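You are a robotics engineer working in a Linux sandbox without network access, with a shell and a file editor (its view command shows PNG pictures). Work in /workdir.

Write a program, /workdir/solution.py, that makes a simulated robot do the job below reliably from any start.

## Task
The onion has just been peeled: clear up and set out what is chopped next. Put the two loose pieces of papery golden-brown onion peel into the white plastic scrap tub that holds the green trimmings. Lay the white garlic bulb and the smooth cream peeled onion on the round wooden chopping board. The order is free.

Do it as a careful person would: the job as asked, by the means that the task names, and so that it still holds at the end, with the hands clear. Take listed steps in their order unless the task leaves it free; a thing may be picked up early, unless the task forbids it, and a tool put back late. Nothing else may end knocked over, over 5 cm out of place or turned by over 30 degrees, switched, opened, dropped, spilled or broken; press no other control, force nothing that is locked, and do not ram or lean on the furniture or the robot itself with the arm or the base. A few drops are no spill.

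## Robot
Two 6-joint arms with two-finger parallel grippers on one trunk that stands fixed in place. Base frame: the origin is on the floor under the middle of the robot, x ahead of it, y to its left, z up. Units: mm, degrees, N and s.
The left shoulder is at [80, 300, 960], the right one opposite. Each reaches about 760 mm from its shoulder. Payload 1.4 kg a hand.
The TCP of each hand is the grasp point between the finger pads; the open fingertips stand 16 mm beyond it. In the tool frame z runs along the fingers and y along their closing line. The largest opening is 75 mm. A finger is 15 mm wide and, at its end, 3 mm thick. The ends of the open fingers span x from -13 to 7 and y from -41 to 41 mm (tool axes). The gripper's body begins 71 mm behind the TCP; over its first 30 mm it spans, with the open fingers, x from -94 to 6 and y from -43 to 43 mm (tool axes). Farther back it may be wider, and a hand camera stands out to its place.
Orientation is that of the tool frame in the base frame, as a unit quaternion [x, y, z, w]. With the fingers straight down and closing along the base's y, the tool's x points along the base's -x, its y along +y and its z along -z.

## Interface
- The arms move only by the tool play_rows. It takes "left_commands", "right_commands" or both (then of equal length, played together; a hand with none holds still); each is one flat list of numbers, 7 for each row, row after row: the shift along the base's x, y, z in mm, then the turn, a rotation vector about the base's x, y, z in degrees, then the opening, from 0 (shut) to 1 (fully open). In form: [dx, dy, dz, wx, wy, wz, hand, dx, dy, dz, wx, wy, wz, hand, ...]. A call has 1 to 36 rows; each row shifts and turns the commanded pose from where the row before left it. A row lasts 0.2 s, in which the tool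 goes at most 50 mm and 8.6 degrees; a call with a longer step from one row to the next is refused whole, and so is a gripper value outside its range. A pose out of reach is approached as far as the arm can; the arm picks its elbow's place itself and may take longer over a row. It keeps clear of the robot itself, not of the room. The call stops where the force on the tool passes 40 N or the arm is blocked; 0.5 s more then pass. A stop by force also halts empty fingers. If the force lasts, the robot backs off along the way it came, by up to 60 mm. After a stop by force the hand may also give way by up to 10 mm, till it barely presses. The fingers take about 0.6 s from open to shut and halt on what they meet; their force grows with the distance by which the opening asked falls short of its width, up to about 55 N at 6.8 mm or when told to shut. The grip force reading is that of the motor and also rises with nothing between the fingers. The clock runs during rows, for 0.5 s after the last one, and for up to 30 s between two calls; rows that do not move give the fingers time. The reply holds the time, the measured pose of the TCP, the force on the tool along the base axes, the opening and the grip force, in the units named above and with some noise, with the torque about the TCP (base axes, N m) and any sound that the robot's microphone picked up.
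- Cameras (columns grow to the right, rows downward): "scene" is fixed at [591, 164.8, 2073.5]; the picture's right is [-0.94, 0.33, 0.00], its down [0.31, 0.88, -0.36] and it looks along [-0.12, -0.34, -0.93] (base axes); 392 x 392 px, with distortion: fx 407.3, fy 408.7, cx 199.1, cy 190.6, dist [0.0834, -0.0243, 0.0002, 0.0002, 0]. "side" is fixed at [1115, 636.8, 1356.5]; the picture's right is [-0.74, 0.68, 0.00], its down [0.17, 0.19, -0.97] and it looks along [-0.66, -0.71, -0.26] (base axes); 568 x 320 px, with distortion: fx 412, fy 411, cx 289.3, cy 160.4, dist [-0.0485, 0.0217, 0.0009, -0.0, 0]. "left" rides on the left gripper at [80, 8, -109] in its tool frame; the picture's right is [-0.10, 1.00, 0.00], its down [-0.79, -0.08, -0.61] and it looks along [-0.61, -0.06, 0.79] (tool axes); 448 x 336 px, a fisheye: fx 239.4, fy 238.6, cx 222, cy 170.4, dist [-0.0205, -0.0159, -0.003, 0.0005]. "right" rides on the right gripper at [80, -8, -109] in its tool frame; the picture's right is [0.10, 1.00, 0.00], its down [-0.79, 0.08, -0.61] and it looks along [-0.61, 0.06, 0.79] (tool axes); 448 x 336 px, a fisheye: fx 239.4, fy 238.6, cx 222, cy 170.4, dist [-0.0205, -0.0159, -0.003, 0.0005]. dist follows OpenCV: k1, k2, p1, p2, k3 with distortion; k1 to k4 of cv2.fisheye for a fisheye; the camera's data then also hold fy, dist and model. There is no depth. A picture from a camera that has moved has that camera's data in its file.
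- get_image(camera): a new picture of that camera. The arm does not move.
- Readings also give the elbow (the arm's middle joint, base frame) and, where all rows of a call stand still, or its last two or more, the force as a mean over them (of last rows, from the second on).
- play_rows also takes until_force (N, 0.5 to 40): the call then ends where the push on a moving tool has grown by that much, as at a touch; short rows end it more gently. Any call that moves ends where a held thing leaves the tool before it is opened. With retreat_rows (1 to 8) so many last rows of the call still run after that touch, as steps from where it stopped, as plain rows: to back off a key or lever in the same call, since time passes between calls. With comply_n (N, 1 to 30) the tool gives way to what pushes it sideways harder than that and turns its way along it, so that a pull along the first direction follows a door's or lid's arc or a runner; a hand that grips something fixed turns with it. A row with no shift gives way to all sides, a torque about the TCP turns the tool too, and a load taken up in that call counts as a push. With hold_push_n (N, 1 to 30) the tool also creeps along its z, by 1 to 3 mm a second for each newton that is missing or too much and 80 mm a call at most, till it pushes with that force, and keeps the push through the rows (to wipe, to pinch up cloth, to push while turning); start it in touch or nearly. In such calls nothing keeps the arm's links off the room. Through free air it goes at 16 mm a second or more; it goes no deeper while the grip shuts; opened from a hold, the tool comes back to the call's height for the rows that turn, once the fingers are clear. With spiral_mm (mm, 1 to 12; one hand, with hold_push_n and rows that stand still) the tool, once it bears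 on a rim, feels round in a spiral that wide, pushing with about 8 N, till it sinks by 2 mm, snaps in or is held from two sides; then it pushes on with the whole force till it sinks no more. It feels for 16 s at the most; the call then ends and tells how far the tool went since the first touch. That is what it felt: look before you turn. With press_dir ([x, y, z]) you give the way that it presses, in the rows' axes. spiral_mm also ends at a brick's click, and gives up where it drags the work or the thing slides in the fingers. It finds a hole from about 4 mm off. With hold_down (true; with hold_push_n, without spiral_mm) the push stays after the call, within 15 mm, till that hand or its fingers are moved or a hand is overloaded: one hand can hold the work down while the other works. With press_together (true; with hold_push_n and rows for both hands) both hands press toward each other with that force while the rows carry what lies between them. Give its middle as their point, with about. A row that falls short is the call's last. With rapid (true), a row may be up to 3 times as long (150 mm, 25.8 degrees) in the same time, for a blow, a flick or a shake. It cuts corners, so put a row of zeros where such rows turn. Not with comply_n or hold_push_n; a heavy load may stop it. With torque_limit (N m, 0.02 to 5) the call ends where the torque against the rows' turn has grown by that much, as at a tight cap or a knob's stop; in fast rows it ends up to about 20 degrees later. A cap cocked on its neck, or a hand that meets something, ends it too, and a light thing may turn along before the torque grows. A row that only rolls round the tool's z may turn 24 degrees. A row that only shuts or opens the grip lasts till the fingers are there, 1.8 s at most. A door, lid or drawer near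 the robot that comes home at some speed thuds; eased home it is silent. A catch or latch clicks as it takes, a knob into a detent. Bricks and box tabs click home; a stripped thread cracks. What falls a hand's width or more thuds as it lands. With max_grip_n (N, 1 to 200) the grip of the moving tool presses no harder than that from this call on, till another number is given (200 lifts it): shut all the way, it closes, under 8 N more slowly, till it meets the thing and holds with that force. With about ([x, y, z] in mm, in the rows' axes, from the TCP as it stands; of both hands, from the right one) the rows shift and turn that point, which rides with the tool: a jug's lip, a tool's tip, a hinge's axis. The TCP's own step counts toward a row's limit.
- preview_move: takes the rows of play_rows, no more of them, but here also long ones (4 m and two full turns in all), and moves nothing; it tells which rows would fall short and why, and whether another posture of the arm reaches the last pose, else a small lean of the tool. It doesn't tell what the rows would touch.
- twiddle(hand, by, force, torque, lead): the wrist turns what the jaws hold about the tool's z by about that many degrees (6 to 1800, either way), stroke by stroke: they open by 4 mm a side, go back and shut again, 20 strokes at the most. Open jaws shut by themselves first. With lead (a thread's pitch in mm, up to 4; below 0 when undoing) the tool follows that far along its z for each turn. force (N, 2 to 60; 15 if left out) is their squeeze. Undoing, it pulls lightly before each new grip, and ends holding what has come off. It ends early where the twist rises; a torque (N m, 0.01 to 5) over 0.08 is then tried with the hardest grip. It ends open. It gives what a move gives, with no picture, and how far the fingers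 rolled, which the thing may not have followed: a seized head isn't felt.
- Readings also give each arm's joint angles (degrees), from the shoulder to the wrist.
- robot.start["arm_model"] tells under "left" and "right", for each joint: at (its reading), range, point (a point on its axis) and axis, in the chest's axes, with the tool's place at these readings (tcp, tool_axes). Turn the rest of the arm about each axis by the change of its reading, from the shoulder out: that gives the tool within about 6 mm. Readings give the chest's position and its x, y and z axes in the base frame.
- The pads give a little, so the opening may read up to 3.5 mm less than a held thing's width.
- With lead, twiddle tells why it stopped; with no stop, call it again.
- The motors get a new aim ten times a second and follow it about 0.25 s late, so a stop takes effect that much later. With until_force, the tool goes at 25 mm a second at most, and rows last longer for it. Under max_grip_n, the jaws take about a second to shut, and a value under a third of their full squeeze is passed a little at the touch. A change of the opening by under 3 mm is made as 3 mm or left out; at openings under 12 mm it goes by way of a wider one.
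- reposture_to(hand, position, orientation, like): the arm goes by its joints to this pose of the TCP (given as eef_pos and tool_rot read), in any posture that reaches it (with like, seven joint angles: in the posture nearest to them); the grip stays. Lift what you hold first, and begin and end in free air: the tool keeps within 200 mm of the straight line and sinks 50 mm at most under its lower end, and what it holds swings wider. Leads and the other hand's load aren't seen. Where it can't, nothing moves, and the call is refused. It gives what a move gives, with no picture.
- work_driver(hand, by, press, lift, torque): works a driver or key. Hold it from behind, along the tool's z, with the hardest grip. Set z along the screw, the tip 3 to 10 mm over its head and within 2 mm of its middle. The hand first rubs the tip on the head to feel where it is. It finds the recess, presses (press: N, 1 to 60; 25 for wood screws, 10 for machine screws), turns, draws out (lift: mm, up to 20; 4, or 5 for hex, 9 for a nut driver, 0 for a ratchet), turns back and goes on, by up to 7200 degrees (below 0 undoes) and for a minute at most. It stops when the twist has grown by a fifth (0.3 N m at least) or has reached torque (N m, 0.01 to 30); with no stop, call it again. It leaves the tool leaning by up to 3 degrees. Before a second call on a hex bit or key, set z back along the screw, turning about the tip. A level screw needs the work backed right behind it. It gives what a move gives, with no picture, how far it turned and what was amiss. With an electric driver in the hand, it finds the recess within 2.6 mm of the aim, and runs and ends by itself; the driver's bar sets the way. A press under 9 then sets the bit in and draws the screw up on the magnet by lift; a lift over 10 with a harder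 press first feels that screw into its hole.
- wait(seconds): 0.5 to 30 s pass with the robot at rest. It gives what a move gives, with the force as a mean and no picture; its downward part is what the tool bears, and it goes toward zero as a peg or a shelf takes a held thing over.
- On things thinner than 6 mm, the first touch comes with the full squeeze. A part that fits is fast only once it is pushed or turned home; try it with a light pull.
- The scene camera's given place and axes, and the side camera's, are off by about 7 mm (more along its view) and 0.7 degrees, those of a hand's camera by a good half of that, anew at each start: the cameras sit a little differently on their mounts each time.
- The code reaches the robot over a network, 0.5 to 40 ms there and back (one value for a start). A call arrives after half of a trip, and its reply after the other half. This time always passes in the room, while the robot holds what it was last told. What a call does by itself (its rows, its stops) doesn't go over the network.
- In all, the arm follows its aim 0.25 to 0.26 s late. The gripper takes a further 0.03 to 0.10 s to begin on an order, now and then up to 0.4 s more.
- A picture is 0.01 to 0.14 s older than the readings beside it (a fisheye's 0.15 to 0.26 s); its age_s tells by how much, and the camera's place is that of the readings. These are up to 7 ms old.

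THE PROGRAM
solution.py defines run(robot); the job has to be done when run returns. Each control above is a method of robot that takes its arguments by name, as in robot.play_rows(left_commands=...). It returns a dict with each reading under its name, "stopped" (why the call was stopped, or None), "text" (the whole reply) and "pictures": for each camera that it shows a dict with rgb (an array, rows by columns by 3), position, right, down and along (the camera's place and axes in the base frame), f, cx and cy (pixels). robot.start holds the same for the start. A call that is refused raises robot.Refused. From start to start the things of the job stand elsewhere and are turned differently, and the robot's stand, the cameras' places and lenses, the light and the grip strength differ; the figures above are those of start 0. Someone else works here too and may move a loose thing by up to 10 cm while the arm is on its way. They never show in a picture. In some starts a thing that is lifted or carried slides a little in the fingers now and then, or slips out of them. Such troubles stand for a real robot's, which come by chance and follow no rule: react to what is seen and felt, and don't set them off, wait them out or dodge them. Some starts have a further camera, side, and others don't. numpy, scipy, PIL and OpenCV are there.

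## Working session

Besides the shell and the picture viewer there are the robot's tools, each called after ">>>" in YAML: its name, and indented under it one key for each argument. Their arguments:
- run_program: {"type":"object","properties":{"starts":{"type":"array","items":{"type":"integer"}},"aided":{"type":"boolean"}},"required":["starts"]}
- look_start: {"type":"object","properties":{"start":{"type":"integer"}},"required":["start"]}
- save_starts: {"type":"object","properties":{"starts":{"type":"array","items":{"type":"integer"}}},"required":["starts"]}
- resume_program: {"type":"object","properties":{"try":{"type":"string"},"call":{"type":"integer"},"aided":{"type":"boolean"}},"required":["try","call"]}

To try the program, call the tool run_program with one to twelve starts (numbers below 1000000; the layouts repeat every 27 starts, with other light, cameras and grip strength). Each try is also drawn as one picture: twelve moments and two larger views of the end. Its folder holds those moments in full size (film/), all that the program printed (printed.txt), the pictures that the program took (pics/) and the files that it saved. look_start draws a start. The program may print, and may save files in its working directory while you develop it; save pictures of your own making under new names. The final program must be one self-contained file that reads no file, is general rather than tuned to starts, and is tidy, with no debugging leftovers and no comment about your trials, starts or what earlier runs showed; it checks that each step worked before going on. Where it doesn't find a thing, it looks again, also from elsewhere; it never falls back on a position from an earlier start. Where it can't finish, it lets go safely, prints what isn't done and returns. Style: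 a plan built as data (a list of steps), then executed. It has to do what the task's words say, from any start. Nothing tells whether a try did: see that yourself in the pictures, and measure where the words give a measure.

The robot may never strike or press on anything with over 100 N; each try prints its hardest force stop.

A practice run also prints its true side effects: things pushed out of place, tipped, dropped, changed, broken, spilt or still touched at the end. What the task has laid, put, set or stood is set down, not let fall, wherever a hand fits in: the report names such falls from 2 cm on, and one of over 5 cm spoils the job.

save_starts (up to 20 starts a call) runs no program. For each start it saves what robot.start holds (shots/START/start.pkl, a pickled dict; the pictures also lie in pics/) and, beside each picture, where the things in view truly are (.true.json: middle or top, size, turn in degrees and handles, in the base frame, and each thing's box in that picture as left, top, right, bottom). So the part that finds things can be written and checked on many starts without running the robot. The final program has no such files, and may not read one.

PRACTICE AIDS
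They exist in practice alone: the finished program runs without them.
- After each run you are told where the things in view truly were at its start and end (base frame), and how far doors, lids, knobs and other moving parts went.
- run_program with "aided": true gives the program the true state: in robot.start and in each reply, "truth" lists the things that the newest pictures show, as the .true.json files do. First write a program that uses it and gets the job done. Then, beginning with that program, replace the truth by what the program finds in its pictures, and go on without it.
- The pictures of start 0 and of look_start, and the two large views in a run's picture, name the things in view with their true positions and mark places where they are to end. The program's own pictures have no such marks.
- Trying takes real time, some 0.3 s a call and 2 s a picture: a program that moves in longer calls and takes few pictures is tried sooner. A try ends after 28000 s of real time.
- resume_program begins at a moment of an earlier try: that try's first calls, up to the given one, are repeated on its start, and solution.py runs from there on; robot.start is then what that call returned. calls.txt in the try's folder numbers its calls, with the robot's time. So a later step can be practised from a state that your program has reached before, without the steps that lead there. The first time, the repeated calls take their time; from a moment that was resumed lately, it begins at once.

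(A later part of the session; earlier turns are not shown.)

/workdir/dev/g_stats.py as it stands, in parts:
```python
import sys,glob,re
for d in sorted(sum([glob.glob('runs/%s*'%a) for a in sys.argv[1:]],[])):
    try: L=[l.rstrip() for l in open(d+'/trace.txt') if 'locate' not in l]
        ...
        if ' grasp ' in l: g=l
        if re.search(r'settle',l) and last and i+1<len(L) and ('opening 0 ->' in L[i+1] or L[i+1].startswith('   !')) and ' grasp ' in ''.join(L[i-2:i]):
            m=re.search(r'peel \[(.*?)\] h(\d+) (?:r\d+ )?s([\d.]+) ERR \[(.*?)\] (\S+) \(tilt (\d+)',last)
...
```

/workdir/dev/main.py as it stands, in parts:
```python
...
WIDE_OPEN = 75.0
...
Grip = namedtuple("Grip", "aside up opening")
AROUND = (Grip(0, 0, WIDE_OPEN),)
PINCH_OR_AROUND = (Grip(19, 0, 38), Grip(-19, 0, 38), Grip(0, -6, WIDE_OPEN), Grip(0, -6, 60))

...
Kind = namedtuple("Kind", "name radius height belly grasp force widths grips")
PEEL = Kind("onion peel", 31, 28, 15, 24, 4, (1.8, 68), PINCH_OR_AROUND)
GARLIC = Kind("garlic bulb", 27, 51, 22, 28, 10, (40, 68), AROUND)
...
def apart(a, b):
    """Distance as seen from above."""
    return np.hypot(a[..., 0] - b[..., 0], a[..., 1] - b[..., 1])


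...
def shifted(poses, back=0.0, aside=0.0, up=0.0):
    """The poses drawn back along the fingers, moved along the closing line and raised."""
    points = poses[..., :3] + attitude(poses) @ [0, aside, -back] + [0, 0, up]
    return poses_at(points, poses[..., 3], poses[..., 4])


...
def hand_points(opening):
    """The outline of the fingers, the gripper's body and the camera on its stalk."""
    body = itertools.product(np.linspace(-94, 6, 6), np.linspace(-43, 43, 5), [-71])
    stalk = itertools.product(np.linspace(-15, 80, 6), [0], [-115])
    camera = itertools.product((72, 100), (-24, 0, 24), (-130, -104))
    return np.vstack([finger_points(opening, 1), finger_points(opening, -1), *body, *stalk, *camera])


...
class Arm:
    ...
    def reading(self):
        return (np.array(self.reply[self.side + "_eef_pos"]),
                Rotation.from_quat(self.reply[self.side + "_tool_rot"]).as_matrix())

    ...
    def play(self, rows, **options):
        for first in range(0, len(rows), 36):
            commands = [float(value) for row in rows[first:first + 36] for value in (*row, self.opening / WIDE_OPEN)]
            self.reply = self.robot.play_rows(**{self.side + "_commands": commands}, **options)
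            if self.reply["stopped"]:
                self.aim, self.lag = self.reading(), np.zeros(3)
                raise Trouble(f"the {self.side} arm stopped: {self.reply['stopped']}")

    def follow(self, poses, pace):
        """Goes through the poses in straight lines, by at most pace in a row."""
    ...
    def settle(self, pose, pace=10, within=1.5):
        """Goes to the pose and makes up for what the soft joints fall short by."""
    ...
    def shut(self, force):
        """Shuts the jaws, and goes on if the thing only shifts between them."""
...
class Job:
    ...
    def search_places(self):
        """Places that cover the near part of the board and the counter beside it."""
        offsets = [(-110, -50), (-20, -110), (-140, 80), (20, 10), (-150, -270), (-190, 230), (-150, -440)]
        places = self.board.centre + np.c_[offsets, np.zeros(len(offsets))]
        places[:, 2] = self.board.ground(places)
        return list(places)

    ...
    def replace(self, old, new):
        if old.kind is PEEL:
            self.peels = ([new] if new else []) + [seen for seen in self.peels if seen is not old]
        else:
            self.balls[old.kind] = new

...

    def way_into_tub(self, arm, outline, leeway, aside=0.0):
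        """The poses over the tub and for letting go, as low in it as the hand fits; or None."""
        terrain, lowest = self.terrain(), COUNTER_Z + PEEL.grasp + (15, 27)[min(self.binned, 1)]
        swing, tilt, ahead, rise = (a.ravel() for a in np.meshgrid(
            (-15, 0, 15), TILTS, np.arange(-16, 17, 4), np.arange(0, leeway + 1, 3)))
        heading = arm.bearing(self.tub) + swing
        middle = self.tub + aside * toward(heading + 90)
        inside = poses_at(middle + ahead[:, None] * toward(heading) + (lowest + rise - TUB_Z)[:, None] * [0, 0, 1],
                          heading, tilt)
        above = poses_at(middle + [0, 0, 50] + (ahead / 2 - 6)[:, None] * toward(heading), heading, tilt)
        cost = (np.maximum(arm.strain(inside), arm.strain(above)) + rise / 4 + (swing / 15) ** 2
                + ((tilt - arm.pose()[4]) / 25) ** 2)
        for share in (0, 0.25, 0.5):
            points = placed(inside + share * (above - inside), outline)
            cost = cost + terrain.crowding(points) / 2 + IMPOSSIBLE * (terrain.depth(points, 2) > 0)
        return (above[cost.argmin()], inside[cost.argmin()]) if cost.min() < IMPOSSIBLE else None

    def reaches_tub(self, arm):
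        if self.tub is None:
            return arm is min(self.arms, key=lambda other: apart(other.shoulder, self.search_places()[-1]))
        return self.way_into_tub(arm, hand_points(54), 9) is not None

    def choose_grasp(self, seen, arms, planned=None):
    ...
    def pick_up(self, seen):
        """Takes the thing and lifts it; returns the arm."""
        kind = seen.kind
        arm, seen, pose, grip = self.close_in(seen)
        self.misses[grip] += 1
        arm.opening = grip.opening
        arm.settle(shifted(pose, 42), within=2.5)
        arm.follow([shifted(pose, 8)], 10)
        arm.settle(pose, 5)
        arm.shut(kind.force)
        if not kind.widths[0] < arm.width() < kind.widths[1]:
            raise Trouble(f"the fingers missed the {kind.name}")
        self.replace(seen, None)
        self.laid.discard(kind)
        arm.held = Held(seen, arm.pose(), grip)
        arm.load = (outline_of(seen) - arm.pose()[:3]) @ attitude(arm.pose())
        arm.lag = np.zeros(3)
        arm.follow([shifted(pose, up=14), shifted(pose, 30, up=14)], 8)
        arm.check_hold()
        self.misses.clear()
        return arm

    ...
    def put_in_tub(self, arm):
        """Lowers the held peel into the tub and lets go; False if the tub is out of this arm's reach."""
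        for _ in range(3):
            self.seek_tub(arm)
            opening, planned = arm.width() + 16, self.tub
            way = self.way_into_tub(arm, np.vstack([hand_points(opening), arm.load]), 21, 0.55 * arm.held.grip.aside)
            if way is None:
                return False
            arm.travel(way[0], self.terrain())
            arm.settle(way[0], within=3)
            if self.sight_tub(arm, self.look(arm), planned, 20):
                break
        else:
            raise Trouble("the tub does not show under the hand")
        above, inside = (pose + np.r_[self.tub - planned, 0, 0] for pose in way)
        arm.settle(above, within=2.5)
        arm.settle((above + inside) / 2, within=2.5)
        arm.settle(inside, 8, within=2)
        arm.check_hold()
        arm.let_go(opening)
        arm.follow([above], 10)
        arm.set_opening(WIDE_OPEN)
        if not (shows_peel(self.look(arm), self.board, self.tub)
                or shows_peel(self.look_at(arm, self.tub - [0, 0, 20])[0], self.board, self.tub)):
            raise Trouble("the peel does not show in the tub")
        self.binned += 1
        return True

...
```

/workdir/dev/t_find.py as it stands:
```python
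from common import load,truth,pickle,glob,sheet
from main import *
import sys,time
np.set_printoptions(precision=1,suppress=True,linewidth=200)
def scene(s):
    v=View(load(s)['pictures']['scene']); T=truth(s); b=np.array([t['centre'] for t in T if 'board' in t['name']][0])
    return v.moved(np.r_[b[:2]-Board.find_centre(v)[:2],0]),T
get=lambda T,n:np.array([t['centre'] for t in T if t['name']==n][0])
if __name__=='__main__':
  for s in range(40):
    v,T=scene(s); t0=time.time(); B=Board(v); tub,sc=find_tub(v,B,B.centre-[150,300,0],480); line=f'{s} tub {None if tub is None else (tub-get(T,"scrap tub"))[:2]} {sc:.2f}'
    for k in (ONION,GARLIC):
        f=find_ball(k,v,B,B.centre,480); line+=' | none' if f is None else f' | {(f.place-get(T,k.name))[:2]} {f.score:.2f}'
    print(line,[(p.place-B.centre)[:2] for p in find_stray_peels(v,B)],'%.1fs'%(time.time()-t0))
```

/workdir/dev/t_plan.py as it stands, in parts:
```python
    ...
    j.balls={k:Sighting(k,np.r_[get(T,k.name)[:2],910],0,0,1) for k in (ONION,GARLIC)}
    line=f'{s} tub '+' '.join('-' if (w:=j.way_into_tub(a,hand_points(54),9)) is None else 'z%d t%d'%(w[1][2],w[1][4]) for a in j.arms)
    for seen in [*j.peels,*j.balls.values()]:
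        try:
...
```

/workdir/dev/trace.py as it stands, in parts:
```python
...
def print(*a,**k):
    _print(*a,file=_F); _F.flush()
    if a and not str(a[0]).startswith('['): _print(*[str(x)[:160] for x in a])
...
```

```bash
cd /workdir; cat dev/mk.sh; sh dev/mk.sh
```

```text
cd /workdir/dev; cat main.py trace.py > ../solution.py; python3 -m pyflakes main.py 2>/dev/null; python3 -c "import ast;ast.parse(open('../solution.py').read())"
```

>>> run_program:
  starts: [110,116,117,120]
  aided: true

```text
start 110: the program ran to its end; ended at 491 s after 304 calls; force stops 0; side effects: none; picture: runs/009_start110/film.png
truly, at the start (base frame, mm): onion peel middle [534.0, 322.0, 950.0], turned -137.0 degrees; scrap tub middle [445.0, -139.0, 952.0], turned 123.0 degrees; onion peel middle [499.0, 207.0, 951.0], turned -101.0 degrees; garlic bulb middle [420.0, 460.0, 936.0], turned -90.0 degrees; round chopping board middle [636.0, 300.0, 925.0], turned -155.0 degrees; peeled onion middle [512.0, 18.0, 936.0], turned -89.0 degrees; dishwasher program dial middle [383.0, 350.0, 777.0], turned to 0.0 degrees (shut 0.0, open 240.0); dishwasher power button middle [392.0, 410.0, 771.0], slid to -0.0 (shut 0.0, open 2.0); green onion trimming middle [425.0, -158.0, 916.0], turned 133.0 degrees; green onion trimming middle [465.0, -148.0, 916.0], turned -157.0 degrees; green onion trimming middle [437.0, -119.0, 916.0], turned -151.0 degrees; green onion trimming middle [460.0, -131.0, 916.0], turned -142.0 degrees; green onion trimming middle [460.0, 106.0, 912.0], turned -55.0 degrees; dishwasher start button middle [392.0, 70.0, 771.0], slid to -0.0 (shut 0.0, open 2.0); garlic chip middle [606.0, 216.0, 942.0], turned -72.0 degrees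; silicone spatula middle [475.0, 600.0, 916.0], turned 70.0 degrees
truly, at the end (base frame, mm): onion peel middle [434.0, -141.0, 935.0], turned -165.0 degrees; scrap tub middle [445.0, -139.0, 952.0], turned 123.0 degrees; onion peel middle [441.0, -145.0, 926.0], turned -172.0 degrees; garlic bulb middle [511.0, 298.0, 966.0], turned -108.0 degrees; round chopping board middle [636.0, 300.0, 925.0], turned -155.0 degrees; peeled onion middle [548.0, 213.0, 966.0], turned -67.0 degrees; green onion trimming middle [425.0, -159.0, 916.0], turned 133.0 degrees; silicone spatula middle [475.0, 600.0, 916.0], turned 70.0 degrees; green onion trimming middle [465.0, -148.0, 916.0], turned -157.0 degrees; green onion trimming middle [437.0, -119.0, 916.0], turned -151.0 degrees; green onion trimming middle [460.0, -130.0, 916.0], turned -141.0 degrees; green onion trimming middle [460.0, 106.0, 912.0], turned -55.0 degrees
truly, parts that move: dishwasher program dial turns from 0 (shut) to 240 (open) degrees: 0 at the start, 0 to 0 on the way, 0 at the end; dishwasher power button slides from 0 (shut) to 2 (open) mm: -0 at the start, -0 to -0 on the way, -0 at the end; dishwasher start button slides from 0 (shut) to 2 (open) mm: -0 at the start, -0 to -0 on the way, -0 at the end; left peninsula cupboard door turns from 0 (shut) to 108 (open) degrees: 0 at the start, 0 to 0 on the way, 0 at the end; hob front left knob turns from 0 (shut) to 160 (open) degrees: 0 at the start, 0 to 0 on the way, 0 at the end
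the fingers missed the onion peel
the fingers missed the onion peel
the fingers missed the onion peel
END t 491 calls 304 pics 78 cpu 77

start 116: the program ran to its end; ended at 228 s after 151 calls; force stops 0; side effects: none; picture: runs/009_start116/film.png
truly, at the start (base frame, mm): onion peel middle [576.0, 319.0, 950.0], turned 121.0 degrees; scrap tub middle [402.0, -136.0, 952.0], turned -32.0 degrees; onion peel middle [519.0, 215.0, 951.0], turned -175.0 degrees; garlic bulb middle [370.0, 510.0, 936.0], turned -90.0 degrees; round chopping board middle [586.0, 350.0, 925.0], turned -155.0 degrees; peeled onion middle [462.0, 68.0, 936.0], turned -89.0 degrees; green onion trimming middle [410.0, 156.0, 912.0], turned -55.0 degrees; dishwasher program dial middle [333.0, 400.0, 777.0], turned to 0.0 degrees (shut 0.0, open 240.0); dishwasher power button middle [342.0, 460.0, 771.0], slid to -0.0 (shut 0.0, open 2.0); green onion trimming middle [392.0, -149.0, 916.0], turned 63.0 degrees; kitchen scale tare button middle [554.0, -625.0, 929.0], slid to -0.0 (shut 0.0, open 2.0); green onion trimming middle [380.0, -136.0, 916.0], turned 48.0 degrees; green onion trimming middle [418.0, -151.0, 916.0], turned 53.0 degrees; green onion trimming middle [412.0, -110.0, 916.0], turned -23.0 degrees; silicone spatula middle [425.0, 650.0, 916.0], turned 70.0 degrees; kitchen scale middle [640.0, -570.0, 919.0], turned -90.0 degrees
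truly, at the end (base frame, mm): onion peel middle [412.0, -129.0, 931.0], turned 116.0 degrees; scrap tub middle [398.0, -124.0, 952.0], turned -28.0 degrees; onion peel middle [404.0, -128.0, 924.0], turned 106.0 degrees; garlic bulb middle [436.0, 363.0, 966.0], turned -80.0 degrees; round chopping board middle [586.0, 350.0, 925.0], turned -155.0 degrees; peeled onion middle [478.0, 271.0, 966.0], turned -63.0 degrees; dishwasher program dial middle [333.0, 400.0, 777.0], turned to 0.0 degrees (shut 0.0, open 240.0); dishwasher power button middle [342.0, 460.0, 771.0], slid to -0.0 (shut 0.0, open 2.0); green onion trimming middle [383.0, -142.0, 916.0], turned 74.0 degrees; green onion trimming middle [374.0, -125.0, 916.0], turned 55.0 degrees; green onion trimming middle [410.0, 156.0, 912.0], turned -55.0 degrees; green onion trimming middle [420.0, -145.0, 916.0], turned 50.0 degrees; silicone spatula middle [425.0, 650.0, 916.0], turned 70.0 degrees; green onion trimming middle [408.0, -97.0, 916.0], turned -19.0 degrees; dishwasher start button middle [342.0, 120.0, 771.0], slid to -0.0 (shut 0.0, open 2.0); kitchen scale middle [640.0, -570.0, 919.0], turned -90.0 degrees
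truly, parts that move: dishwasher program dial turns from 0 (shut) to 240 (open) degrees: 0 at the start, 0 to 0 on the way, 0 at the end; dishwasher power button slides from 0 (shut) to 2 (open) mm: -0 at the start, -0 to -0 on the way, -0 at the end; kitchen scale tare button slides from 0 (shut) to 2 (open) mm: -0 at the start, -0 to -0 on the way, -0 at the end; dishwasher start button slides from 0 (shut) to 2 (open) mm: -0 at the start, -0 to -0 on the way, -0 at the end
   ! 46 None ["left hand out of reach, approached as far as the arm can: row 1 (row 1: the arm can't take that pose from this posture; short by 0.0 mm and 4.0 degrees)"] F 1
END t 228 calls 151 pics 36 cpu 30

start 117: the program ran to its end; ended at 372 s after 238 calls; force stops 0; side effects: none; picture: runs/009_start117/film.png
truly, at the start (base frame, mm): onion peel middle [483.0, 195.0, 950.0], turned -124.0 degrees; scrap tub middle [451.0, -158.0, 952.0], turned 15.0 degrees; onion peel middle [618.0, 252.0, 951.0], turned -9.0 degrees; garlic bulb middle [420.0, 460.0, 936.0], turned -90.0 degrees; round chopping board middle [636.0, 300.0, 925.0], turned -155.0 degrees; peeled onion middle [512.0, 18.0, 936.0], turned -89.0 degrees; dishwasher program dial middle [383.0, 350.0, 777.0], turned to 0.0 degrees (shut 0.0, open 240.0); dishwasher power button middle [392.0, 410.0, 771.0], slid to -0.0 (shut 0.0, open 2.0); green onion trimming middle [436.0, -174.0, 916.0], turned 95.0 degrees; green onion trimming middle [454.0, -175.0, 916.0], turned 110.0 degrees; green onion trimming middle [439.0, -133.0, 916.0], turned 25.0 degrees; green onion trimming middle [472.0, -156.0, 916.0], turned 100.0 degrees; green onion trimming middle [460.0, 106.0, 912.0], turned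 -55.0 degrees; dishwasher start button middle [392.0, 70.0, 771.0], slid to -0.0 (shut 0.0, open 2.0); garlic chip middle [606.0, 216.0, 942.0], turned -72.0 degrees; silicone spatula middle [475.0, 600.0, 916.0], turned 70.0 degrees
truly, at the end (base frame, mm): onion peel middle [439.0, -137.0, 929.0], turned -160.0 degrees; scrap tub middle [451.0, -158.0, 952.0], turned 15.0 degrees; onion peel middle [458.0, -150.0, 926.0], turned 22.0 degrees; garlic bulb middle [505.0, 282.0, 966.0], turned -88.0 degrees; round chopping board middle [636.0, 300.0, 925.0], turned -155.0 degrees; peeled onion middle [547.0, 202.0, 966.0], turned -73.0 degrees; green onion trimming middle [435.0, -175.0, 916.0], turned 97.0 degrees; green onion trimming middle [454.0, -175.0, 916.0], turned 110.0 degrees; silicone spatula middle [475.0, 600.0, 916.0], turned 70.0 degrees; green onion trimming middle [439.0, -133.0, 916.0], turned 26.0 degrees; green onion trimming middle [475.0, -156.0, 916.0], turned 98.0 degrees; green onion trimming middle [460.0, 106.0, 912.0], turned -55.0 degrees
truly, parts that move: dishwasher program dial turns from 0 (shut) to 240 (open) degrees: 0 at the start, 0 to 0 on the way, 0 at the end; dishwasher power button slides from 0 (shut) to 2 (open) mm: -0 at the start, -0 to -0 on the way, -0 at the end; dishwasher start button slides from 0 (shut) to 2 (open) mm: -0 at the start, -0 to -0 on the way, -0 at the end; left peninsula cupboard door turns from 0 (shut) to 108 (open) degrees: 0 at the start, 0 to 0 on the way, 0 at the end
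the fingers missed the onion peel
END t 372 calls 238 pics 60 cpu 57

start 120: the program ran to its end; ended at 763 s after 439 calls; force stops 0; side effects: none; picture: runs/009_start120/film.png
truly, at the start (base frame, mm): onion peel middle [492.0, 112.0, 950.0], turned 155.0 degrees; scrap tub middle [483.0, -395.0, 952.0], turned 137.0 degrees; onion peel middle [542.0, 21.0, 951.0], turned 135.0 degrees; garlic bulb middle [420.0, 310.0, 936.0], turned -90.0 degrees; round chopping board middle [636.0, 150.0, 925.0], turned -155.0 degrees; peeled onion middle [512.0, -132.0, 936.0], turned -89.0 degrees; dishwasher power button middle [392.0, 260.0, 771.0], slid to -0.0 (shut 0.0, open 2.0); dishwasher program dial middle [383.0, 200.0, 777.0], turned to 0.0 degrees (shut 0.0, open 240.0); green onion trimming middle [470.0, -378.0, 916.0], turned -138.0 degrees; green onion trimming middle [468.0, -418.0, 916.0], turned 147.0 degrees; green onion trimming middle [495.0, -384.0, 916.0], turned -128.0 degrees; green onion trimming middle [505.0, -399.0, 916.0], turned -143.0 degrees; silicone spatula middle [475.0, 450.0, 916.0], turned 70.0 degrees; dishwasher start button middle [392.0, -80.0, 771.0], slid to -0.0 (shut 0.0, open 2.0); green onion trimming middle [460.0, -44.0, 912.0], turned -55.0 degrees; salt shaker middle [600.0, 535.0, 954.0], turned -90.0 degrees
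truly, at the end (base frame, mm): onion peel middle [473.0, -400.0, 924.0], turned 82.0 degrees; scrap tub middle [482.0, -396.0, 952.0], turned 137.0 degrees; onion peel middle [488.0, -400.0, 931.0], turned -179.0 degrees; garlic bulb middle [485.0, 145.0, 966.0], turned -105.0 degrees; round chopping board middle [636.0, 150.0, 925.0], turned -155.0 degrees; peeled onion middle [542.0, 62.0, 966.0], turned -65.0 degrees; green onion trimming middle [461.0, -372.0, 916.0], turned -144.0 degrees; silicone spatula middle [475.0, 450.0, 916.0], turned 70.0 degrees; green onion trimming middle [505.0, -379.0, 916.0], turned -126.0 degrees; dishwasher program dial middle [383.0, 200.0, 777.0], turned to 0.0 degrees (shut 0.0, open 240.0); salt shaker middle [600.0, 535.0, 954.0], turned -90.0 degrees; hob front left knob middle [540.0, 665.0, 930.0], turned to 0.0 degrees (shut 0.0, open 160.0); green onion trimming middle [460.0, -44.0, 912.0], turned -55.0 degrees
truly, parts that move: dishwasher power button slides from 0 (shut) to 2 (open) mm: -0 at the start, -0 to -0 on the way, -0 at the end; dishwasher program dial turns from 0 (shut) to 240 (open) degrees: 0 at the start, 0 to 0 on the way, 0 at the end; dishwasher start button slides from 0 (shut) to 2 (open) mm: -0 at the start, -0 to -0 on the way, -0 at the end; hob front left knob turns from 0 (shut) to 160 (open) degrees: 0 at the start, 0 to 0 on the way, 0 at the end
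the fingers missed the onion peel
the fingers missed the onion peel
the fingers missed the onion peel
the fingers missed the onion peel
the fingers missed the onion peel
the fingers missed the onion peel
the fingers missed the onion peel
the fingers missed the onion peel
END t 763 calls 439 pics 109 cpu 107
```

```bash
cd /workdir; python3 dev/g_stats.py 009; grep -h "lifted" runs/009_start*/trace.txt | cut -c1-220 | grep -v "w 5"; grep -v "locate\|spots" runs/009_start116/trace.txt | sed -n '10,52p' | cut -c1-160
```

```text
== runs/009_start110
[23 l z940 ptilt 0 h 80 off 35 tilt 36 op -19/38 err -8.3 -3.4 | w 0.0 grip 14.6 the fingers missed the onion p rel0
[50 l z940 ptilt 37 h 270 off 27 tilt 36 op 19/38 err -5.7  1.7 | w 0.0 grip 0.2 the fingers missed the onion p rel0
[76 l z940 ptilt 37 h 270 off 25 tilt 36 op 19/38 err -6.3  0.7 | w 0.0 grip 14.5 the fingers missed the onion p rel0
[106 l z940 ptilt 20 h 210 off -56 tilt 32 op 0/75 err -13.2  -8.  | w 17.2 grip 7.1 rel17
[144 r z910 ptilt 37 h 200 off 38 tilt 20 op -19/38 err -9.8 -5.3 | w 7.6 grip 8.1 rel8 TUBTrue
[184 l z940 ptilt 36 h 210 off -15 tilt 28 op -19/38 err -5.7  1.5 | w 9.2 grip 6.3 rel9
[221 r z910 ptilt 33 h 170 off -11 tilt 36 op -19/38 err -10.9  -2.7 | w 6.0 grip 7.2 rel6 TUBTrue
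== runs/009_start116
[25 l z940 ptilt 0 h 10 off 2 tilt 24 op 19/38 err 2.8 0.  | w 12.3 grip 3.5 LEFT@46rout rel4 TUBFalse TUBTrue
[73 l z940 ptilt 36 h 120 off 19 tilt 36 op -19/38 err 5.9 5.4 | w 7.6 grip 32.0 rel7 TUBFalse TUBTrue
== runs/009_start117
[23 l z940 ptilt 0 h 0 off 4 tilt 36 op 19/38 err 0.4 1.  | w 0.0 grip 27.8 the fingers missed the onion p rel0
[50 l z940 ptilt 29 h 170 off -6 tilt 40 op -19/38 err -2.  4. | w 6.7 grip 2.6 rel6
[86 r z910 ptilt 31 h 150 off 32 tilt 36 op -19/38 err  0.4 12.7 | w 7.7 grip 19.9 rel8 TUBTrue
[126 l z940 ptilt 36 h 220 off -22 tilt 36 op -19/38 err -3.5  4.7 | w 7.4 grip 3.2 rel6
[161 r z910 ptilt 36 h 150 off -16 tilt 44 op -19/38 err -4.3  6.3 | w 6.4 grip 43.7 rel6 TUBTrue
== runs/009_start120
[26 r z940 ptilt 0 h 140 off 43 tilt 44 op -19/38 err 1.1 0.5 | w 0.0 grip 9.4 the fingers missed the onion p rel0
[56 r z940 ptilt 29 h 320 off 43 tilt 44 op 19/38 err -2.4  1.4 | w 0.0 grip 9.4 the fingers missed the onion p rel0
[84 r z940 ptilt 29 h 320 off 44 tilt 44 op 19/38 err -2.4  1.4 | w 0.5 grip 0.0 the fingers missed the onion p rel0
[112 r z940 ptilt 29 h 310 off 44 tilt 44 op 19/38 err 0.6 2.9 | w 0.0 grip 41.0 the fingers missed the onion p rel0
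[142 r z940 ptilt 36 h 150 off 39 tilt 44 op -19/38 err 4.6 0.9 | w 0.0 grip 9.8 the fingers missed the onion p rel0
[173 r z940 ptilt 36 h 160 off 48 tilt 44 op -19/38 err 6.1 1.9 | w 0.0 grip 10.4 the fingers missed the onion p rel0
[201 r z940 ptilt 36 h 30 off 76 tilt 44 op 0/75 err 9.5 5.9 | w 56.4 grip 6.4 rel56 TUBTrue
[247 r z940 ptilt 37 h 170 off 13 tilt 44 op -19/38 err 6.4 4.6 | w 0.0 grip 3.3 the fingers missed the onion p rel0
[273 l z940 ptilt 34 h 200 off -18 tilt 44 op -19/38 err -3.4  3.9 | w 5.3 grip 6.3 rel5
[316 r z940 ptilt 37 h 210 off 21 tilt 28 op -19/38 err -22.9  -4.7 | w 0.0 grip 7.2 the fingers missed the onion p rel0
[361 r z940 ptilt 37 h 180 off 2 tilt 36 op -19/38 err 0.9 2.9 | w 6.4 grip 31.6 rel6 TUBTrue
[110 t188]  lifted w 17.2 [([534.0, 322.0, 950.0], -137.0, 36), ([491.0, 213.0, 986.0], -134.0, 88)] tcp [474.9 197.3 989.1  35.9  31.2]
[148 t251]  lifted w 7.6 [([534.0, 322.0, 950.0], -137.0, 36), ([449.0, -23.0, 955.0], -143.0, 43)] tcp [451.6 -37.9 970.4  54.8  19.3]
[188 t311]  lifted w 9.0 [([526.0, 317.0, 980.0], -150.0, 40), ([441.0, -145.0, 926.0], -171.0, 24)] tcp [521.7 303.1 995.2  27.7  27. ]
[225 t370]  lifted w 6.2 [([422.0, -15.0, 944.0], 175.0, 38), ([441.0, -145.0, 926.0], -171.0, 24)] tcp [404.9 -26.3 964.1 -15.4  35.1]
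[29 t46]  lifted w 4.2 [([576.0, 319.0, 950.0], 121.0, 36), ([501.0, 220.0, 967.0], 177.0, 36)] tcp [503.2 232.7 996.9   6.4  23.1]
[77 t118]  lifted w 7.3 [([553.0, 326.0, 975.0], 131.0, 44), ([408.0, -128.0, 925.0], 114.0, 10)] tcp [551.7 324.1 990.9 -40.2  39.1]
[54 t88]  lifted w 6.4 [([483.0, 195.0, 950.0], -124.0, 36), ([598.0, 247.0, 974.0], -32.0, 41)] tcp [593.4 239.3 995.5 -11.5  40. ]
[90 t153]  lifted w 7.7 [([483.0, 195.0, 950.0], -124.0, 36), ([422.0, -26.0, 949.0], -28.0, 35)] tcp [416.9 -26.9 965.  -17.9  35.3]
[130 t211]  lifted w 7.4 [([472.0, 183.0, 978.0], -137.0, 36), ([459.0, -158.0, 928.0], 8.0, 29)] tcp [473.2 172.5 994.3  33.5  35.6]
[165 t265]  lifted w 6.4 [([422.0, -29.0, 946.0], 171.0, 35), ([459.0, -158.0, 928.0], 8.0, 29)] tcp [409.6 -30.1 961.5 -24.7  43.1]
[365 t651]  lifted w 6.4 [([472.0, -400.0, 925.0], 78.0, 7), ([480.0, 11.0, 981.0], -141.0, 38)] tcp [485.    3.4 996.8  12.6  34.9]
[25 t40]   settle [522.2 223.3 964.    6.5  24. ] off [0.5 0.2 0.5 0.2 0.5] F [-0.1 -0.6  1.2]
[26 t43]   opening 0 -> 12.3 grip 3.5
[27 t44]   opening 0 -> 12.3 grip 3.4
[29 t46]  lifted w 4.2 [([576.0, 319.0, 950.0], 121.0, 36), ([501.0, 220.0, 967.0], 177.0, 36)] tcp [503.2 232.7 996.9   6.4  23.1]
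[31 t51]  tub True [ 406.5 -153.1  995. ]  ERR [-2. -7.] shift [ 6.5 -5.5 -8.7]
[33 t54]   settle [ 413.6 -145.2 1045.   -52.6   44. ] off [-2.5  2.1  2.8  0.1 -0. ] F [-4.1  5.  -2.1]
[34 t54]  tub True [ 408.5 -154.1  995. ]  ERR [ 0. -8.] shift [ 6.5 -5.5 -8.7]
[37 t57]   settle [ 415.6 -146.2 1045.   -52.6   44. ] off [-0.   0.4  1.1  0.   0.2] F [-1.7  1.7 -0.4]
[41 t62]   settle [ 418.7 -150.2 1000.   -52.6   44. ] off [ 0.  -0.1  1.6  0.1 -0.8] F [ 5.4 -8.4  3.8]
[45 t67]   settle [ 421.7 -154.1  955.   -52.6   44. ] off [ 2.2 -3.3  7.8  0.1  4.3] F [ 4.3 -4.8  4.5]
   ! 46 None ["left hand out of reach, approached as far as the arm can: row 1 (row 1: the arm can't take that pose from this posture; short by 0.0 mm and 4.0 d
[46 t68]   opening 12 -> 12.3 grip 0.0
[47 t70]   opening 20 -> 20.2 grip 0.0
[49 t74]   opening 75 -> 75.0 grip 0.1
[50 t74]  shows_peel False
[52 t76]  shows_peel True
[54 t82] STOCK board [592.5 340.  940. ] tub [ 410.5 -132.   995. ]  ERR [-1.  2.] | onion [471.5  59.  910. ] h0 r0 s1.00 ERR [3. 1.] | bulb [385.5 506.  910. 
[54 t82] employ left shift [ 6.5 -5.5 -8.7] twist [ 0.3  3.4 -1.5] mount [-2.9 -5.   5.1]
[60 t93]  peels peel [586.8 311.4 940. ] h120 r40 s0.30 ERR [4.4 2.4] -1 (tilt 36) |
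[60 t93]  grasp left [583.8 314.  964.  -40.8  36. ] -19/38 cost 2.7
[60 t93]  grasp left [583.8 314.  964.  -40.8  36. ] -19/38 cost 2.7
[60 t93] employ left shift [ 9.8 -9.3 -5.4] twist [-0.4  3.  -1.5] mount [-2.7 -5.1  4.8]
[67 t103]  peels peel [588.3 314.4 940. ] h120 r40 s0.28 ERR [5.9 5.4] -1 (tilt 36) |
[67 t103]  grasp left [585.3 317.  964.  -40.4  36. ] -19/38 cost 2.7
[69 t107]   settle [554.2 318.5 998.  -40.4  36. ] off [-0.4  0.2 -0.7  0.   4. ] F [-3.8 -1.2 -3.4]
[73 t112]   settle [573.  302.5 964.  -40.4  36. ] off [-0.  -0.7  0.6 -0.1  4.9] F [-1.2  0.2  1. ]
[74 t115]   opening 0 -> 7.6 grip 32.0
[75 t116]   opening 0 -> 7.6 grip 32.5
[77 t118]  lifted w 7.3 [([553.0, 326.0, 975.0], 131.0, 44), ([408.0, -128.0, 925.0], 114.0, 10)] tcp [551.7 324.1 990.9 -40.2  39.1]
[79 t124]  tub True [ 413.5 -141.   995. ]  ERR [ 2. -7.] shift [ 10.4  -6.  -10.3]
[83 t129]   settle [ 404.1 -146.  1045.   -51.3   44. ] off [0.1 0.3 1.1 0.  4.8] F [-2.   3.5  0.3]
[84 t129]  tub True [ 412.5 -144.   995. ]  ERR [  1. -10.] shift [ 10.4  -6.  -10.3]
[87 t132]   settle [ 403.1 -149.  1045.   -51.3   44. ] off [ 0.7 -0.7  0.9 -0.   4.7] F [-4.1  5.4 -3.9]
[89 t135]   settle [ 406.2 -152.9 1003.   -51.3   44. ] off [-0.6 -0.5 -1.1  0.   4.5] F [ 0.9 -1.3  2.1]
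[92 t139]   settle [ 409.3 -156.8  961.   -51.3   44. ] off [ 0.7 -1.6 -0.4  0.2  5.3] F [ 0.6 -1.1  2.1]
[93 t140]   opening 15 -> 15.4 grip 0.1
[94 t141]   opening 23 -> 23.5 grip 0.1
[96 t145]   opening 75 -> 74.5 grip 0.0
[97 t145]  shows_peel False
[99 t147]  shows_peel True
[101 t154] STOCK board [592.5 340.  940. ] tub [ 404.5 -132.   995. ]  ERR [0. 2.] | onion [471.5  59.  910. ] h0 r0 s1.00 ERR [3. 1.] | bulb [386.5 507.  910. 
[101 t154] employ left shift [ 10.4  -6.  -10.3] twist [-0.9  3.1 -1.1] mount [-3.2 -5.   5.1]
[103 t159]  ball onion [471.5  60.  910. ] h0 r0 s0.98 ERR [3. 2.]
```

```bash
cd /workdir/dev; python3 - <<'EOF'
s=open('main.py').read()
def rep(a,b,n=1):
    global s
    assert s.count(a)==n,(s.count(a),a)
    s=s.replace(a,b)
rep('Grip(0, -6, WIDE_OPEN), Grip(0, -6, 60))','Grip(0, -3, WIDE_OPEN), Grip(0, -3, 60))')
rep('PEEL = Kind("onion peel", 31, 28, 15, 24,','PEEL = Kind("onion peel", 31, 28, 15, 21,')
rep('''        arm.settle(pose, 5)
        arm.shut(kind.force)
''','''        arm.settle(pose, 5)
        if grip.aside:  # the outer finger has to touch first, so that the wall rolls up and not away
            entry, pose = pose, shifted(pose, 0, -0.6 * grip.aside)
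            arm.settle(pose, 4, within=2.5)
            self.replace(seen, None)
            seen = seen._replace(place=seen.place + (pose - entry)[:3])
            self.replace(seen, seen)
        arm.shut(kind.force)
''')
rep('''            if self.reply["stopped"]:
                self.aim, self.lag = self.reading(), np.zeros(3)
                raise''','''            if self.reply["stopped"] or "out of reach" in self.reply["text"]:
                self.aim, self.lag = self.reading(), np.zeros(3)
            if self.reply["stopped"]:
                raise''')
rep('''        arm.settle(inside, 8, within=2)
''','''        arm.follow([inside], 8)
''')
rep('''        if self.tub is None:
            return arm is min(self.arms, key=lambda other: apart(other.shoulder, self.search_places()[-1]))
        return self.way_into_tub(arm, hand_points(54), 9) is not None
''','''        tub = self.search_places()[-1] if self.tub is None else self.tub
        return apart(arm.shoulder, tub) <= max(535, min(apart(other.shoulder, tub) for other in self.arms))
''')
rep('def way_into_tub(self, arm, outline, leeway, aside=0.0):','def way_into_tub(self, arm, outline, aside):')
rep('np.arange(0, leeway + 1, 3)','np.arange(0, 22, 3)')
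rep('arm.load]), 21, 0.55 * arm.held.grip.aside)','arm.load]), 0.55 * arm.held.grip.aside)')
open('main.py','w').write(s)
p=open('t_plan.py').read()
p=p.replace("j.way_into_tub(a,hand_points(54),9)) is None else 'z%d t%d'%(w[1][2],w[1][4])","j.way_into_tub(a,hand_points(24),10)) is None else 'd%d z%d t%d'%(apart(a.shoulder,j.tub),w[1][2],w[1][4])")
p=p.replace("    for seen in [*j.peels","    if len(sys.argv)>1: print(line); continue\n    for seen in [*j.peels")
open('t_plan.py','w').write("import sys\n"+p)
g=open('g_stats.py').read()
g=g.replace("''.join(L[i-2:i])","''.join(L[i-3:i])")
open('g_stats.py','w').write(g)
EOF
python3 t_plan.py t | tr '\n' ';'; sh mk.sh
```

```text
[array(0.9), array(0.9)];0 tub - d422 z946 t20;1 tub d567 z952 t44 d473 z946 t28;2 tub - d419 z946 t20;3 tub - d403 z946 t20;4 tub - d384 z946 t16;5 tub d528 z949 t40 d526 z946 t40;6 tub - d444 z946 t24;7 tub - d385 z946 t16;8 tub d547 z949 t40 d375 z946 t16;9 tub - d411 z946 t20;10 tub d563 z952 t44 d416 z946 t20;11 tub - d536 z949 t40;12 tub - d438 z946 t24;13 tub - d444 z946 t24;14 tub - d427 z946 t20;15 tub d578 z964 t44 d428 z946 t20;16 tub - d402 z946 t20;17 tub - d401 z946 t20;18 tub - d390 z946 t16;19 tub - d410 z946 t20;20 tub d516 z946 t36 d487 z946 t32;21 tub - d424 z946 t20;22 tub d521 z946 t36 d470 z946 t28;23 tub - d405 z946 t20;24 tub - d426 z946 t20;25 tub - d444 z946 t24;26 tub - d428 z946 t20;
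```

>>> run_program:
  starts: [110,116,117,120]
  aided: true

```text
start 110: the program ran to its end; ended at 418 s after 265 calls; force stops 0; side effects: none; picture: runs/010_start110/film.png
truly, at the start (base frame, mm): onion peel middle [534.0, 322.0, 950.0], turned -137.0 degrees; scrap tub middle [445.0, -139.0, 952.0], turned 123.0 degrees; onion peel middle [499.0, 207.0, 951.0], turned -101.0 degrees; garlic bulb middle [420.0, 460.0, 936.0], turned -90.0 degrees; round chopping board middle [636.0, 300.0, 925.0], turned -155.0 degrees; peeled onion middle [512.0, 18.0, 936.0], turned -89.0 degrees; dishwasher program dial middle [383.0, 350.0, 777.0], turned to 0.0 degrees (shut 0.0, open 240.0); dishwasher power button middle [392.0, 410.0, 771.0], slid to -0.0 (shut 0.0, open 2.0); green onion trimming middle [425.0, -158.0, 916.0], turned 133.0 degrees; green onion trimming middle [465.0, -148.0, 916.0], turned -157.0 degrees; green onion trimming middle [437.0, -119.0, 916.0], turned -151.0 degrees; green onion trimming middle [460.0, -131.0, 916.0], turned -142.0 degrees; green onion trimming middle [460.0, 106.0, 912.0], turned -55.0 degrees; dishwasher start button middle [392.0, 70.0, 771.0], slid to -0.0 (shut 0.0, open 2.0); garlic chip middle [606.0, 216.0, 942.0], turned -72.0 degrees; silicone spatula middle [475.0, 600.0, 916.0], turned 70.0 degrees
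truly, at the end (base frame, mm): onion peel middle [448.0, -132.0, 936.0], turned -138.0 degrees; scrap tub middle [445.0, -139.0, 952.0], turned 123.0 degrees; onion peel middle [442.0, -122.0, 924.0], turned -148.0 degrees; garlic bulb middle [508.0, 299.0, 966.0], turned -104.0 degrees; round chopping board middle [636.0, 300.0, 925.0], turned -155.0 degrees; peeled onion middle [559.0, 194.0, 966.0], turned -69.0 degrees; silicone spatula middle [475.0, 600.0, 916.0], turned 70.0 degrees; green onion trimming middle [425.0, -158.0, 916.0], turned 133.0 degrees; green onion trimming middle [466.0, -149.0, 916.0], turned -155.0 degrees; green onion trimming middle [460.0, 106.0, 912.0], turned -55.0 degrees; green onion trimming middle [461.0, -133.0, 916.0], turned -138.0 degrees; green onion trimming middle [430.0, -108.0, 916.0], turned -154.0 degrees
truly, parts that move: dishwasher program dial turns from 0 (shut) to 240 (open) degrees: 0 at the start, 0 to 0 on the way, 0 at the end; dishwasher power button slides from 0 (shut) to 2 (open) mm: -0 at the start, -0 to -0 on the way, -0 at the end; dishwasher start button slides from 0 (shut) to 2 (open) mm: -0 at the start, -0 to -0 on the way, -0 at the end; left peninsula cupboard door turns from 0 (shut) to 108 (open) degrees: 0 at the start, 0 to 0 on the way, 0 at the end; hob front left knob turns from 0 (shut) to 160 (open) degrees: 0 at the start, 0 to 0 on the way, 0 at the end
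the fingers missed the onion peel
END t 418 calls 265 pics 63 cpu 54

start 116: the program ran to its end; ended at 373 s after 235 calls; force stops 0; side effects: none; picture: runs/010_start116/film.png
truly, at the start (base frame, mm): onion peel middle [576.0, 319.0, 950.0], turned 121.0 degrees; scrap tub middle [402.0, -136.0, 952.0], turned -32.0 degrees; onion peel middle [519.0, 215.0, 951.0], turned -175.0 degrees; garlic bulb middle [370.0, 510.0, 936.0], turned -90.0 degrees; round chopping board middle [586.0, 350.0, 925.0], turned -155.0 degrees; peeled onion middle [462.0, 68.0, 936.0], turned -89.0 degrees; green onion trimming middle [410.0, 156.0, 912.0], turned -55.0 degrees; dishwasher program dial middle [333.0, 400.0, 777.0], turned to 0.0 degrees (shut 0.0, open 240.0); dishwasher power button middle [342.0, 460.0, 771.0], slid to -0.0 (shut 0.0, open 2.0); green onion trimming middle [392.0, -149.0, 916.0], turned 63.0 degrees; kitchen scale tare button middle [554.0, -625.0, 929.0], slid to -0.0 (shut 0.0, open 2.0); green onion trimming middle [380.0, -136.0, 916.0], turned 48.0 degrees; green onion trimming middle [418.0, -151.0, 916.0], turned 53.0 degrees; green onion trimming middle [412.0, -110.0, 916.0], turned -23.0 degrees; silicone spatula middle [425.0, 650.0, 916.0], turned 70.0 degrees; kitchen scale middle [640.0, -570.0, 919.0], turned -90.0 degrees
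truly, at the end (base frame, mm): onion peel middle [402.0, -138.0, 936.0], turned -176.0 degrees; scrap tub middle [402.0, -136.0, 952.0], turned -32.0 degrees; onion peel middle [400.0, -122.0, 927.0], turned -166.0 degrees; garlic bulb middle [436.0, 363.0, 966.0], turned -43.0 degrees; round chopping board middle [586.0, 350.0, 925.0], turned -155.0 degrees; peeled onion middle [476.0, 273.0, 966.0], turned -64.0 degrees; dishwasher program dial middle [333.0, 400.0, 777.0], turned to 0.0 degrees (shut 0.0, open 240.0); dishwasher power button middle [342.0, 460.0, 771.0], slid to -0.0 (shut 0.0, open 2.0); green onion trimming middle [392.0, -150.0, 916.0], turned 62.0 degrees; green onion trimming middle [379.0, -135.0, 916.0], turned 48.0 degrees; green onion trimming middle [418.0, -151.0, 916.0], turned 53.0 degrees; green onion trimming middle [410.0, 156.0, 912.0], turned -55.0 degrees; silicone spatula middle [425.0, 650.0, 916.0], turned 70.0 degrees; dishwasher start button middle [342.0, 120.0, 771.0], slid to -0.0 (shut 0.0, open 2.0)
truly, parts that move: dishwasher program dial turns from 0 (shut) to 240 (open) degrees: 0 at the start, 0 to 0 on the way, 0 at the end; dishwasher power button slides from 0 (shut) to 2 (open) mm: -0 at the start, -0 to -0 on the way, -0 at the end; kitchen scale tare button slides from 0 (shut) to 2 (open) mm: -0 at the start, -0 to -0 on the way, -0 at the end; dishwasher start button slides from 0 (shut) to 2 (open) mm: -0 at the start, -0 to -0 on the way, -0 at the end; hob front left knob turns from 0 (shut) to 160 (open) degrees: 0 at the start, 0 to 0 on the way, 0 at the end
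END t 373 calls 235 pics 53 cpu 46

start 117: the program ran to its end; ended at 341 s after 224 calls; force stops 0; side effects: none; picture: runs/010_start117/film.png
truly, at the start (base frame, mm): onion peel middle [483.0, 195.0, 950.0], turned -124.0 degrees; scrap tub middle [451.0, -158.0, 952.0], turned 15.0 degrees; onion peel middle [618.0, 252.0, 951.0], turned -9.0 degrees; garlic bulb middle [420.0, 460.0, 936.0], turned -90.0 degrees; round chopping board middle [636.0, 300.0, 925.0], turned -155.0 degrees; peeled onion middle [512.0, 18.0, 936.0], turned -89.0 degrees; dishwasher program dial middle [383.0, 350.0, 777.0], turned to 0.0 degrees (shut 0.0, open 240.0); dishwasher power button middle [392.0, 410.0, 771.0], slid to -0.0 (shut 0.0, open 2.0); green onion trimming middle [436.0, -174.0, 916.0], turned 95.0 degrees; green onion trimming middle [454.0, -175.0, 916.0], turned 110.0 degrees; green onion trimming middle [439.0, -133.0, 916.0], turned 25.0 degrees; green onion trimming middle [472.0, -156.0, 916.0], turned 100.0 degrees; green onion trimming middle [460.0, 106.0, 912.0], turned -55.0 degrees; dishwasher start button middle [392.0, 70.0, 771.0], slid to -0.0 (shut 0.0, open 2.0); garlic chip middle [606.0, 216.0, 942.0], turned -72.0 degrees; silicone spatula middle [475.0, 600.0, 916.0], turned 70.0 degrees
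truly, at the end (base frame, mm): onion peel middle [459.0, -164.0, 937.0], turned -162.0 degrees; scrap tub middle [451.0, -158.0, 952.0], turned 15.0 degrees; onion peel middle [453.0, -153.0, 926.0], turned 37.0 degrees; garlic bulb middle [505.0, 282.0, 966.0], turned -93.0 degrees; round chopping board middle [636.0, 300.0, 925.0], turned -155.0 degrees; peeled onion middle [548.0, 202.0, 966.0], turned -71.0 degrees; dishwasher program dial middle [383.0, 350.0, 777.0], turned to 0.0 degrees (shut 0.0, open 240.0); green onion trimming middle [435.0, -174.0, 916.0], turned 95.0 degrees; green onion trimming middle [456.0, -177.0, 916.0], turned 110.0 degrees; green onion trimming middle [439.0, -133.0, 916.0], turned 25.0 degrees; silicone spatula middle [475.0, 600.0, 916.0], turned 70.0 degrees; green onion trimming middle [460.0, 106.0, 912.0], turned -55.0 degrees
truly, parts that move: dishwasher program dial turns from 0 (shut) to 240 (open) degrees: 0 at the start, 0 to 0 on the way, 0 at the end; dishwasher power button slides from 0 (shut) to 2 (open) mm: -0 at the start, -0 to -0 on the way, -0 at the end; dishwasher start button slides from 0 (shut) to 2 (open) mm: -0 at the start, -0 to -0 on the way, -0 at the end; left peninsula cupboard door turns from 0 (shut) to 108 (open) degrees: 0 at the start, 0 to 0 on the way, 0 at the end; hob front left knob turns from 0 (shut) to 160 (open) degrees: 0 at the start, 0 to 0 on the way, 0 at the end
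END t 341 calls 224 pics 53 cpu 47

start 120: the program ran to its end; ended at 887 s after 510 calls; force stops 0; side effects: none; picture: runs/010_start120/film.png
truly, at the start (base frame, mm): onion peel middle [492.0, 112.0, 950.0], turned 155.0 degrees; scrap tub middle [483.0, -395.0, 952.0], turned 137.0 degrees; onion peel middle [542.0, 21.0, 951.0], turned 135.0 degrees; garlic bulb middle [420.0, 310.0, 936.0], turned -90.0 degrees; round chopping board middle [636.0, 150.0, 925.0], turned -155.0 degrees; peeled onion middle [512.0, -132.0, 936.0], turned -89.0 degrees; dishwasher power button middle [392.0, 260.0, 771.0], slid to -0.0 (shut 0.0, open 2.0); dishwasher program dial middle [383.0, 200.0, 777.0], turned to 0.0 degrees (shut 0.0, open 240.0); green onion trimming middle [470.0, -378.0, 916.0], turned -138.0 degrees; green onion trimming middle [468.0, -418.0, 916.0], turned 147.0 degrees; green onion trimming middle [495.0, -384.0, 916.0], turned -128.0 degrees; green onion trimming middle [505.0, -399.0, 916.0], turned -143.0 degrees; silicone spatula middle [475.0, 450.0, 916.0], turned 70.0 degrees; dishwasher start button middle [392.0, -80.0, 771.0], slid to -0.0 (shut 0.0, open 2.0); green onion trimming middle [460.0, -44.0, 912.0], turned -55.0 degrees; salt shaker middle [600.0, 535.0, 954.0], turned -90.0 degrees
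truly, at the end (base frame, mm): onion peel middle [502.0, 83.0, 950.0], turned 174.0 degrees; scrap tub middle [483.0, -395.0, 952.0], turned 137.0 degrees; onion peel middle [720.0, 51.0, 950.0], turned -122.0 degrees; garlic bulb middle [484.0, 176.0, 966.0], turned -102.0 degrees; round chopping board middle [636.0, 150.0, 925.0], turned -155.0 degrees; peeled onion middle [636.0, 101.0, 966.0], turned -64.0 degrees; green onion trimming middle [468.0, -418.0, 916.0], turned 147.0 degrees; silicone spatula middle [475.0, 450.0, 916.0], turned 70.0 degrees; green onion trimming middle [470.0, -378.0, 916.0], turned -138.0 degrees; green onion trimming middle [495.0, -384.0, 916.0], turned -128.0 degrees; green onion trimming middle [505.0, -399.0, 916.0], turned -143.0 degrees; dishwasher program dial middle [383.0, 200.0, 777.0], turned to 0.0 degrees (shut 0.0, open 240.0); salt shaker middle [600.0, 535.0, 954.0], turned -90.0 degrees; hob front left knob middle [540.0, 665.0, 930.0], turned to 0.0 degrees (shut 0.0, open 160.0); green onion trimming middle [460.0, -44.0, 912.0], turned -55.0 degrees
truly, parts that move: dishwasher power button slides from 0 (shut) to 2 (open) mm: -0 at the start, -0 to -0 on the way, -0 at the end; dishwasher program dial turns from 0 (shut) to 240 (open) degrees: 0 at the start, 0 to 0 on the way, 0 at the end; dishwasher start button slides from 0 (shut) to 2 (open) mm: -0 at the start, -0 to -0 on the way, -0 at the end; hob front left knob turns from 0 (shut) to 160 (open) degrees: 0 at the start, 0 to 0 on the way, 0 at the end
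the fingers missed the onion peel
the fingers missed the onion peel
the fingers missed the onion peel
the fingers missed the onion peel
the fingers missed the onion peel
the fingers missed the onion peel
the fingers missed the onion peel
the fingers missed the onion peel
the fingers missed the onion peel
   ! 349 stopped in row 6 (left hand): the held thing left the tool; the commanded pose is now the measured one [] F 1
the left arm stopped: stopped in row 6 (left hand): the held thing left the tool; the commanded pose is now the measured one
the onion peel has slipped from the fingers
   ! 381 stopped in row 7 (left hand): the held thing left the tool; the commanded pose is now the measured one [] F 9
the left arm stopped: stopped in row 7 (left hand): the held thing left the tool; the commanded pose is now the measured one
the onion peel has slipped from the fingers
the fingers missed the onion peel
the fingers missed the onion peel
not done: onion peel 1 in the tub
not done: onion peel 2 in the tub
END t 886 calls 510 pics 114 cpu 110
```

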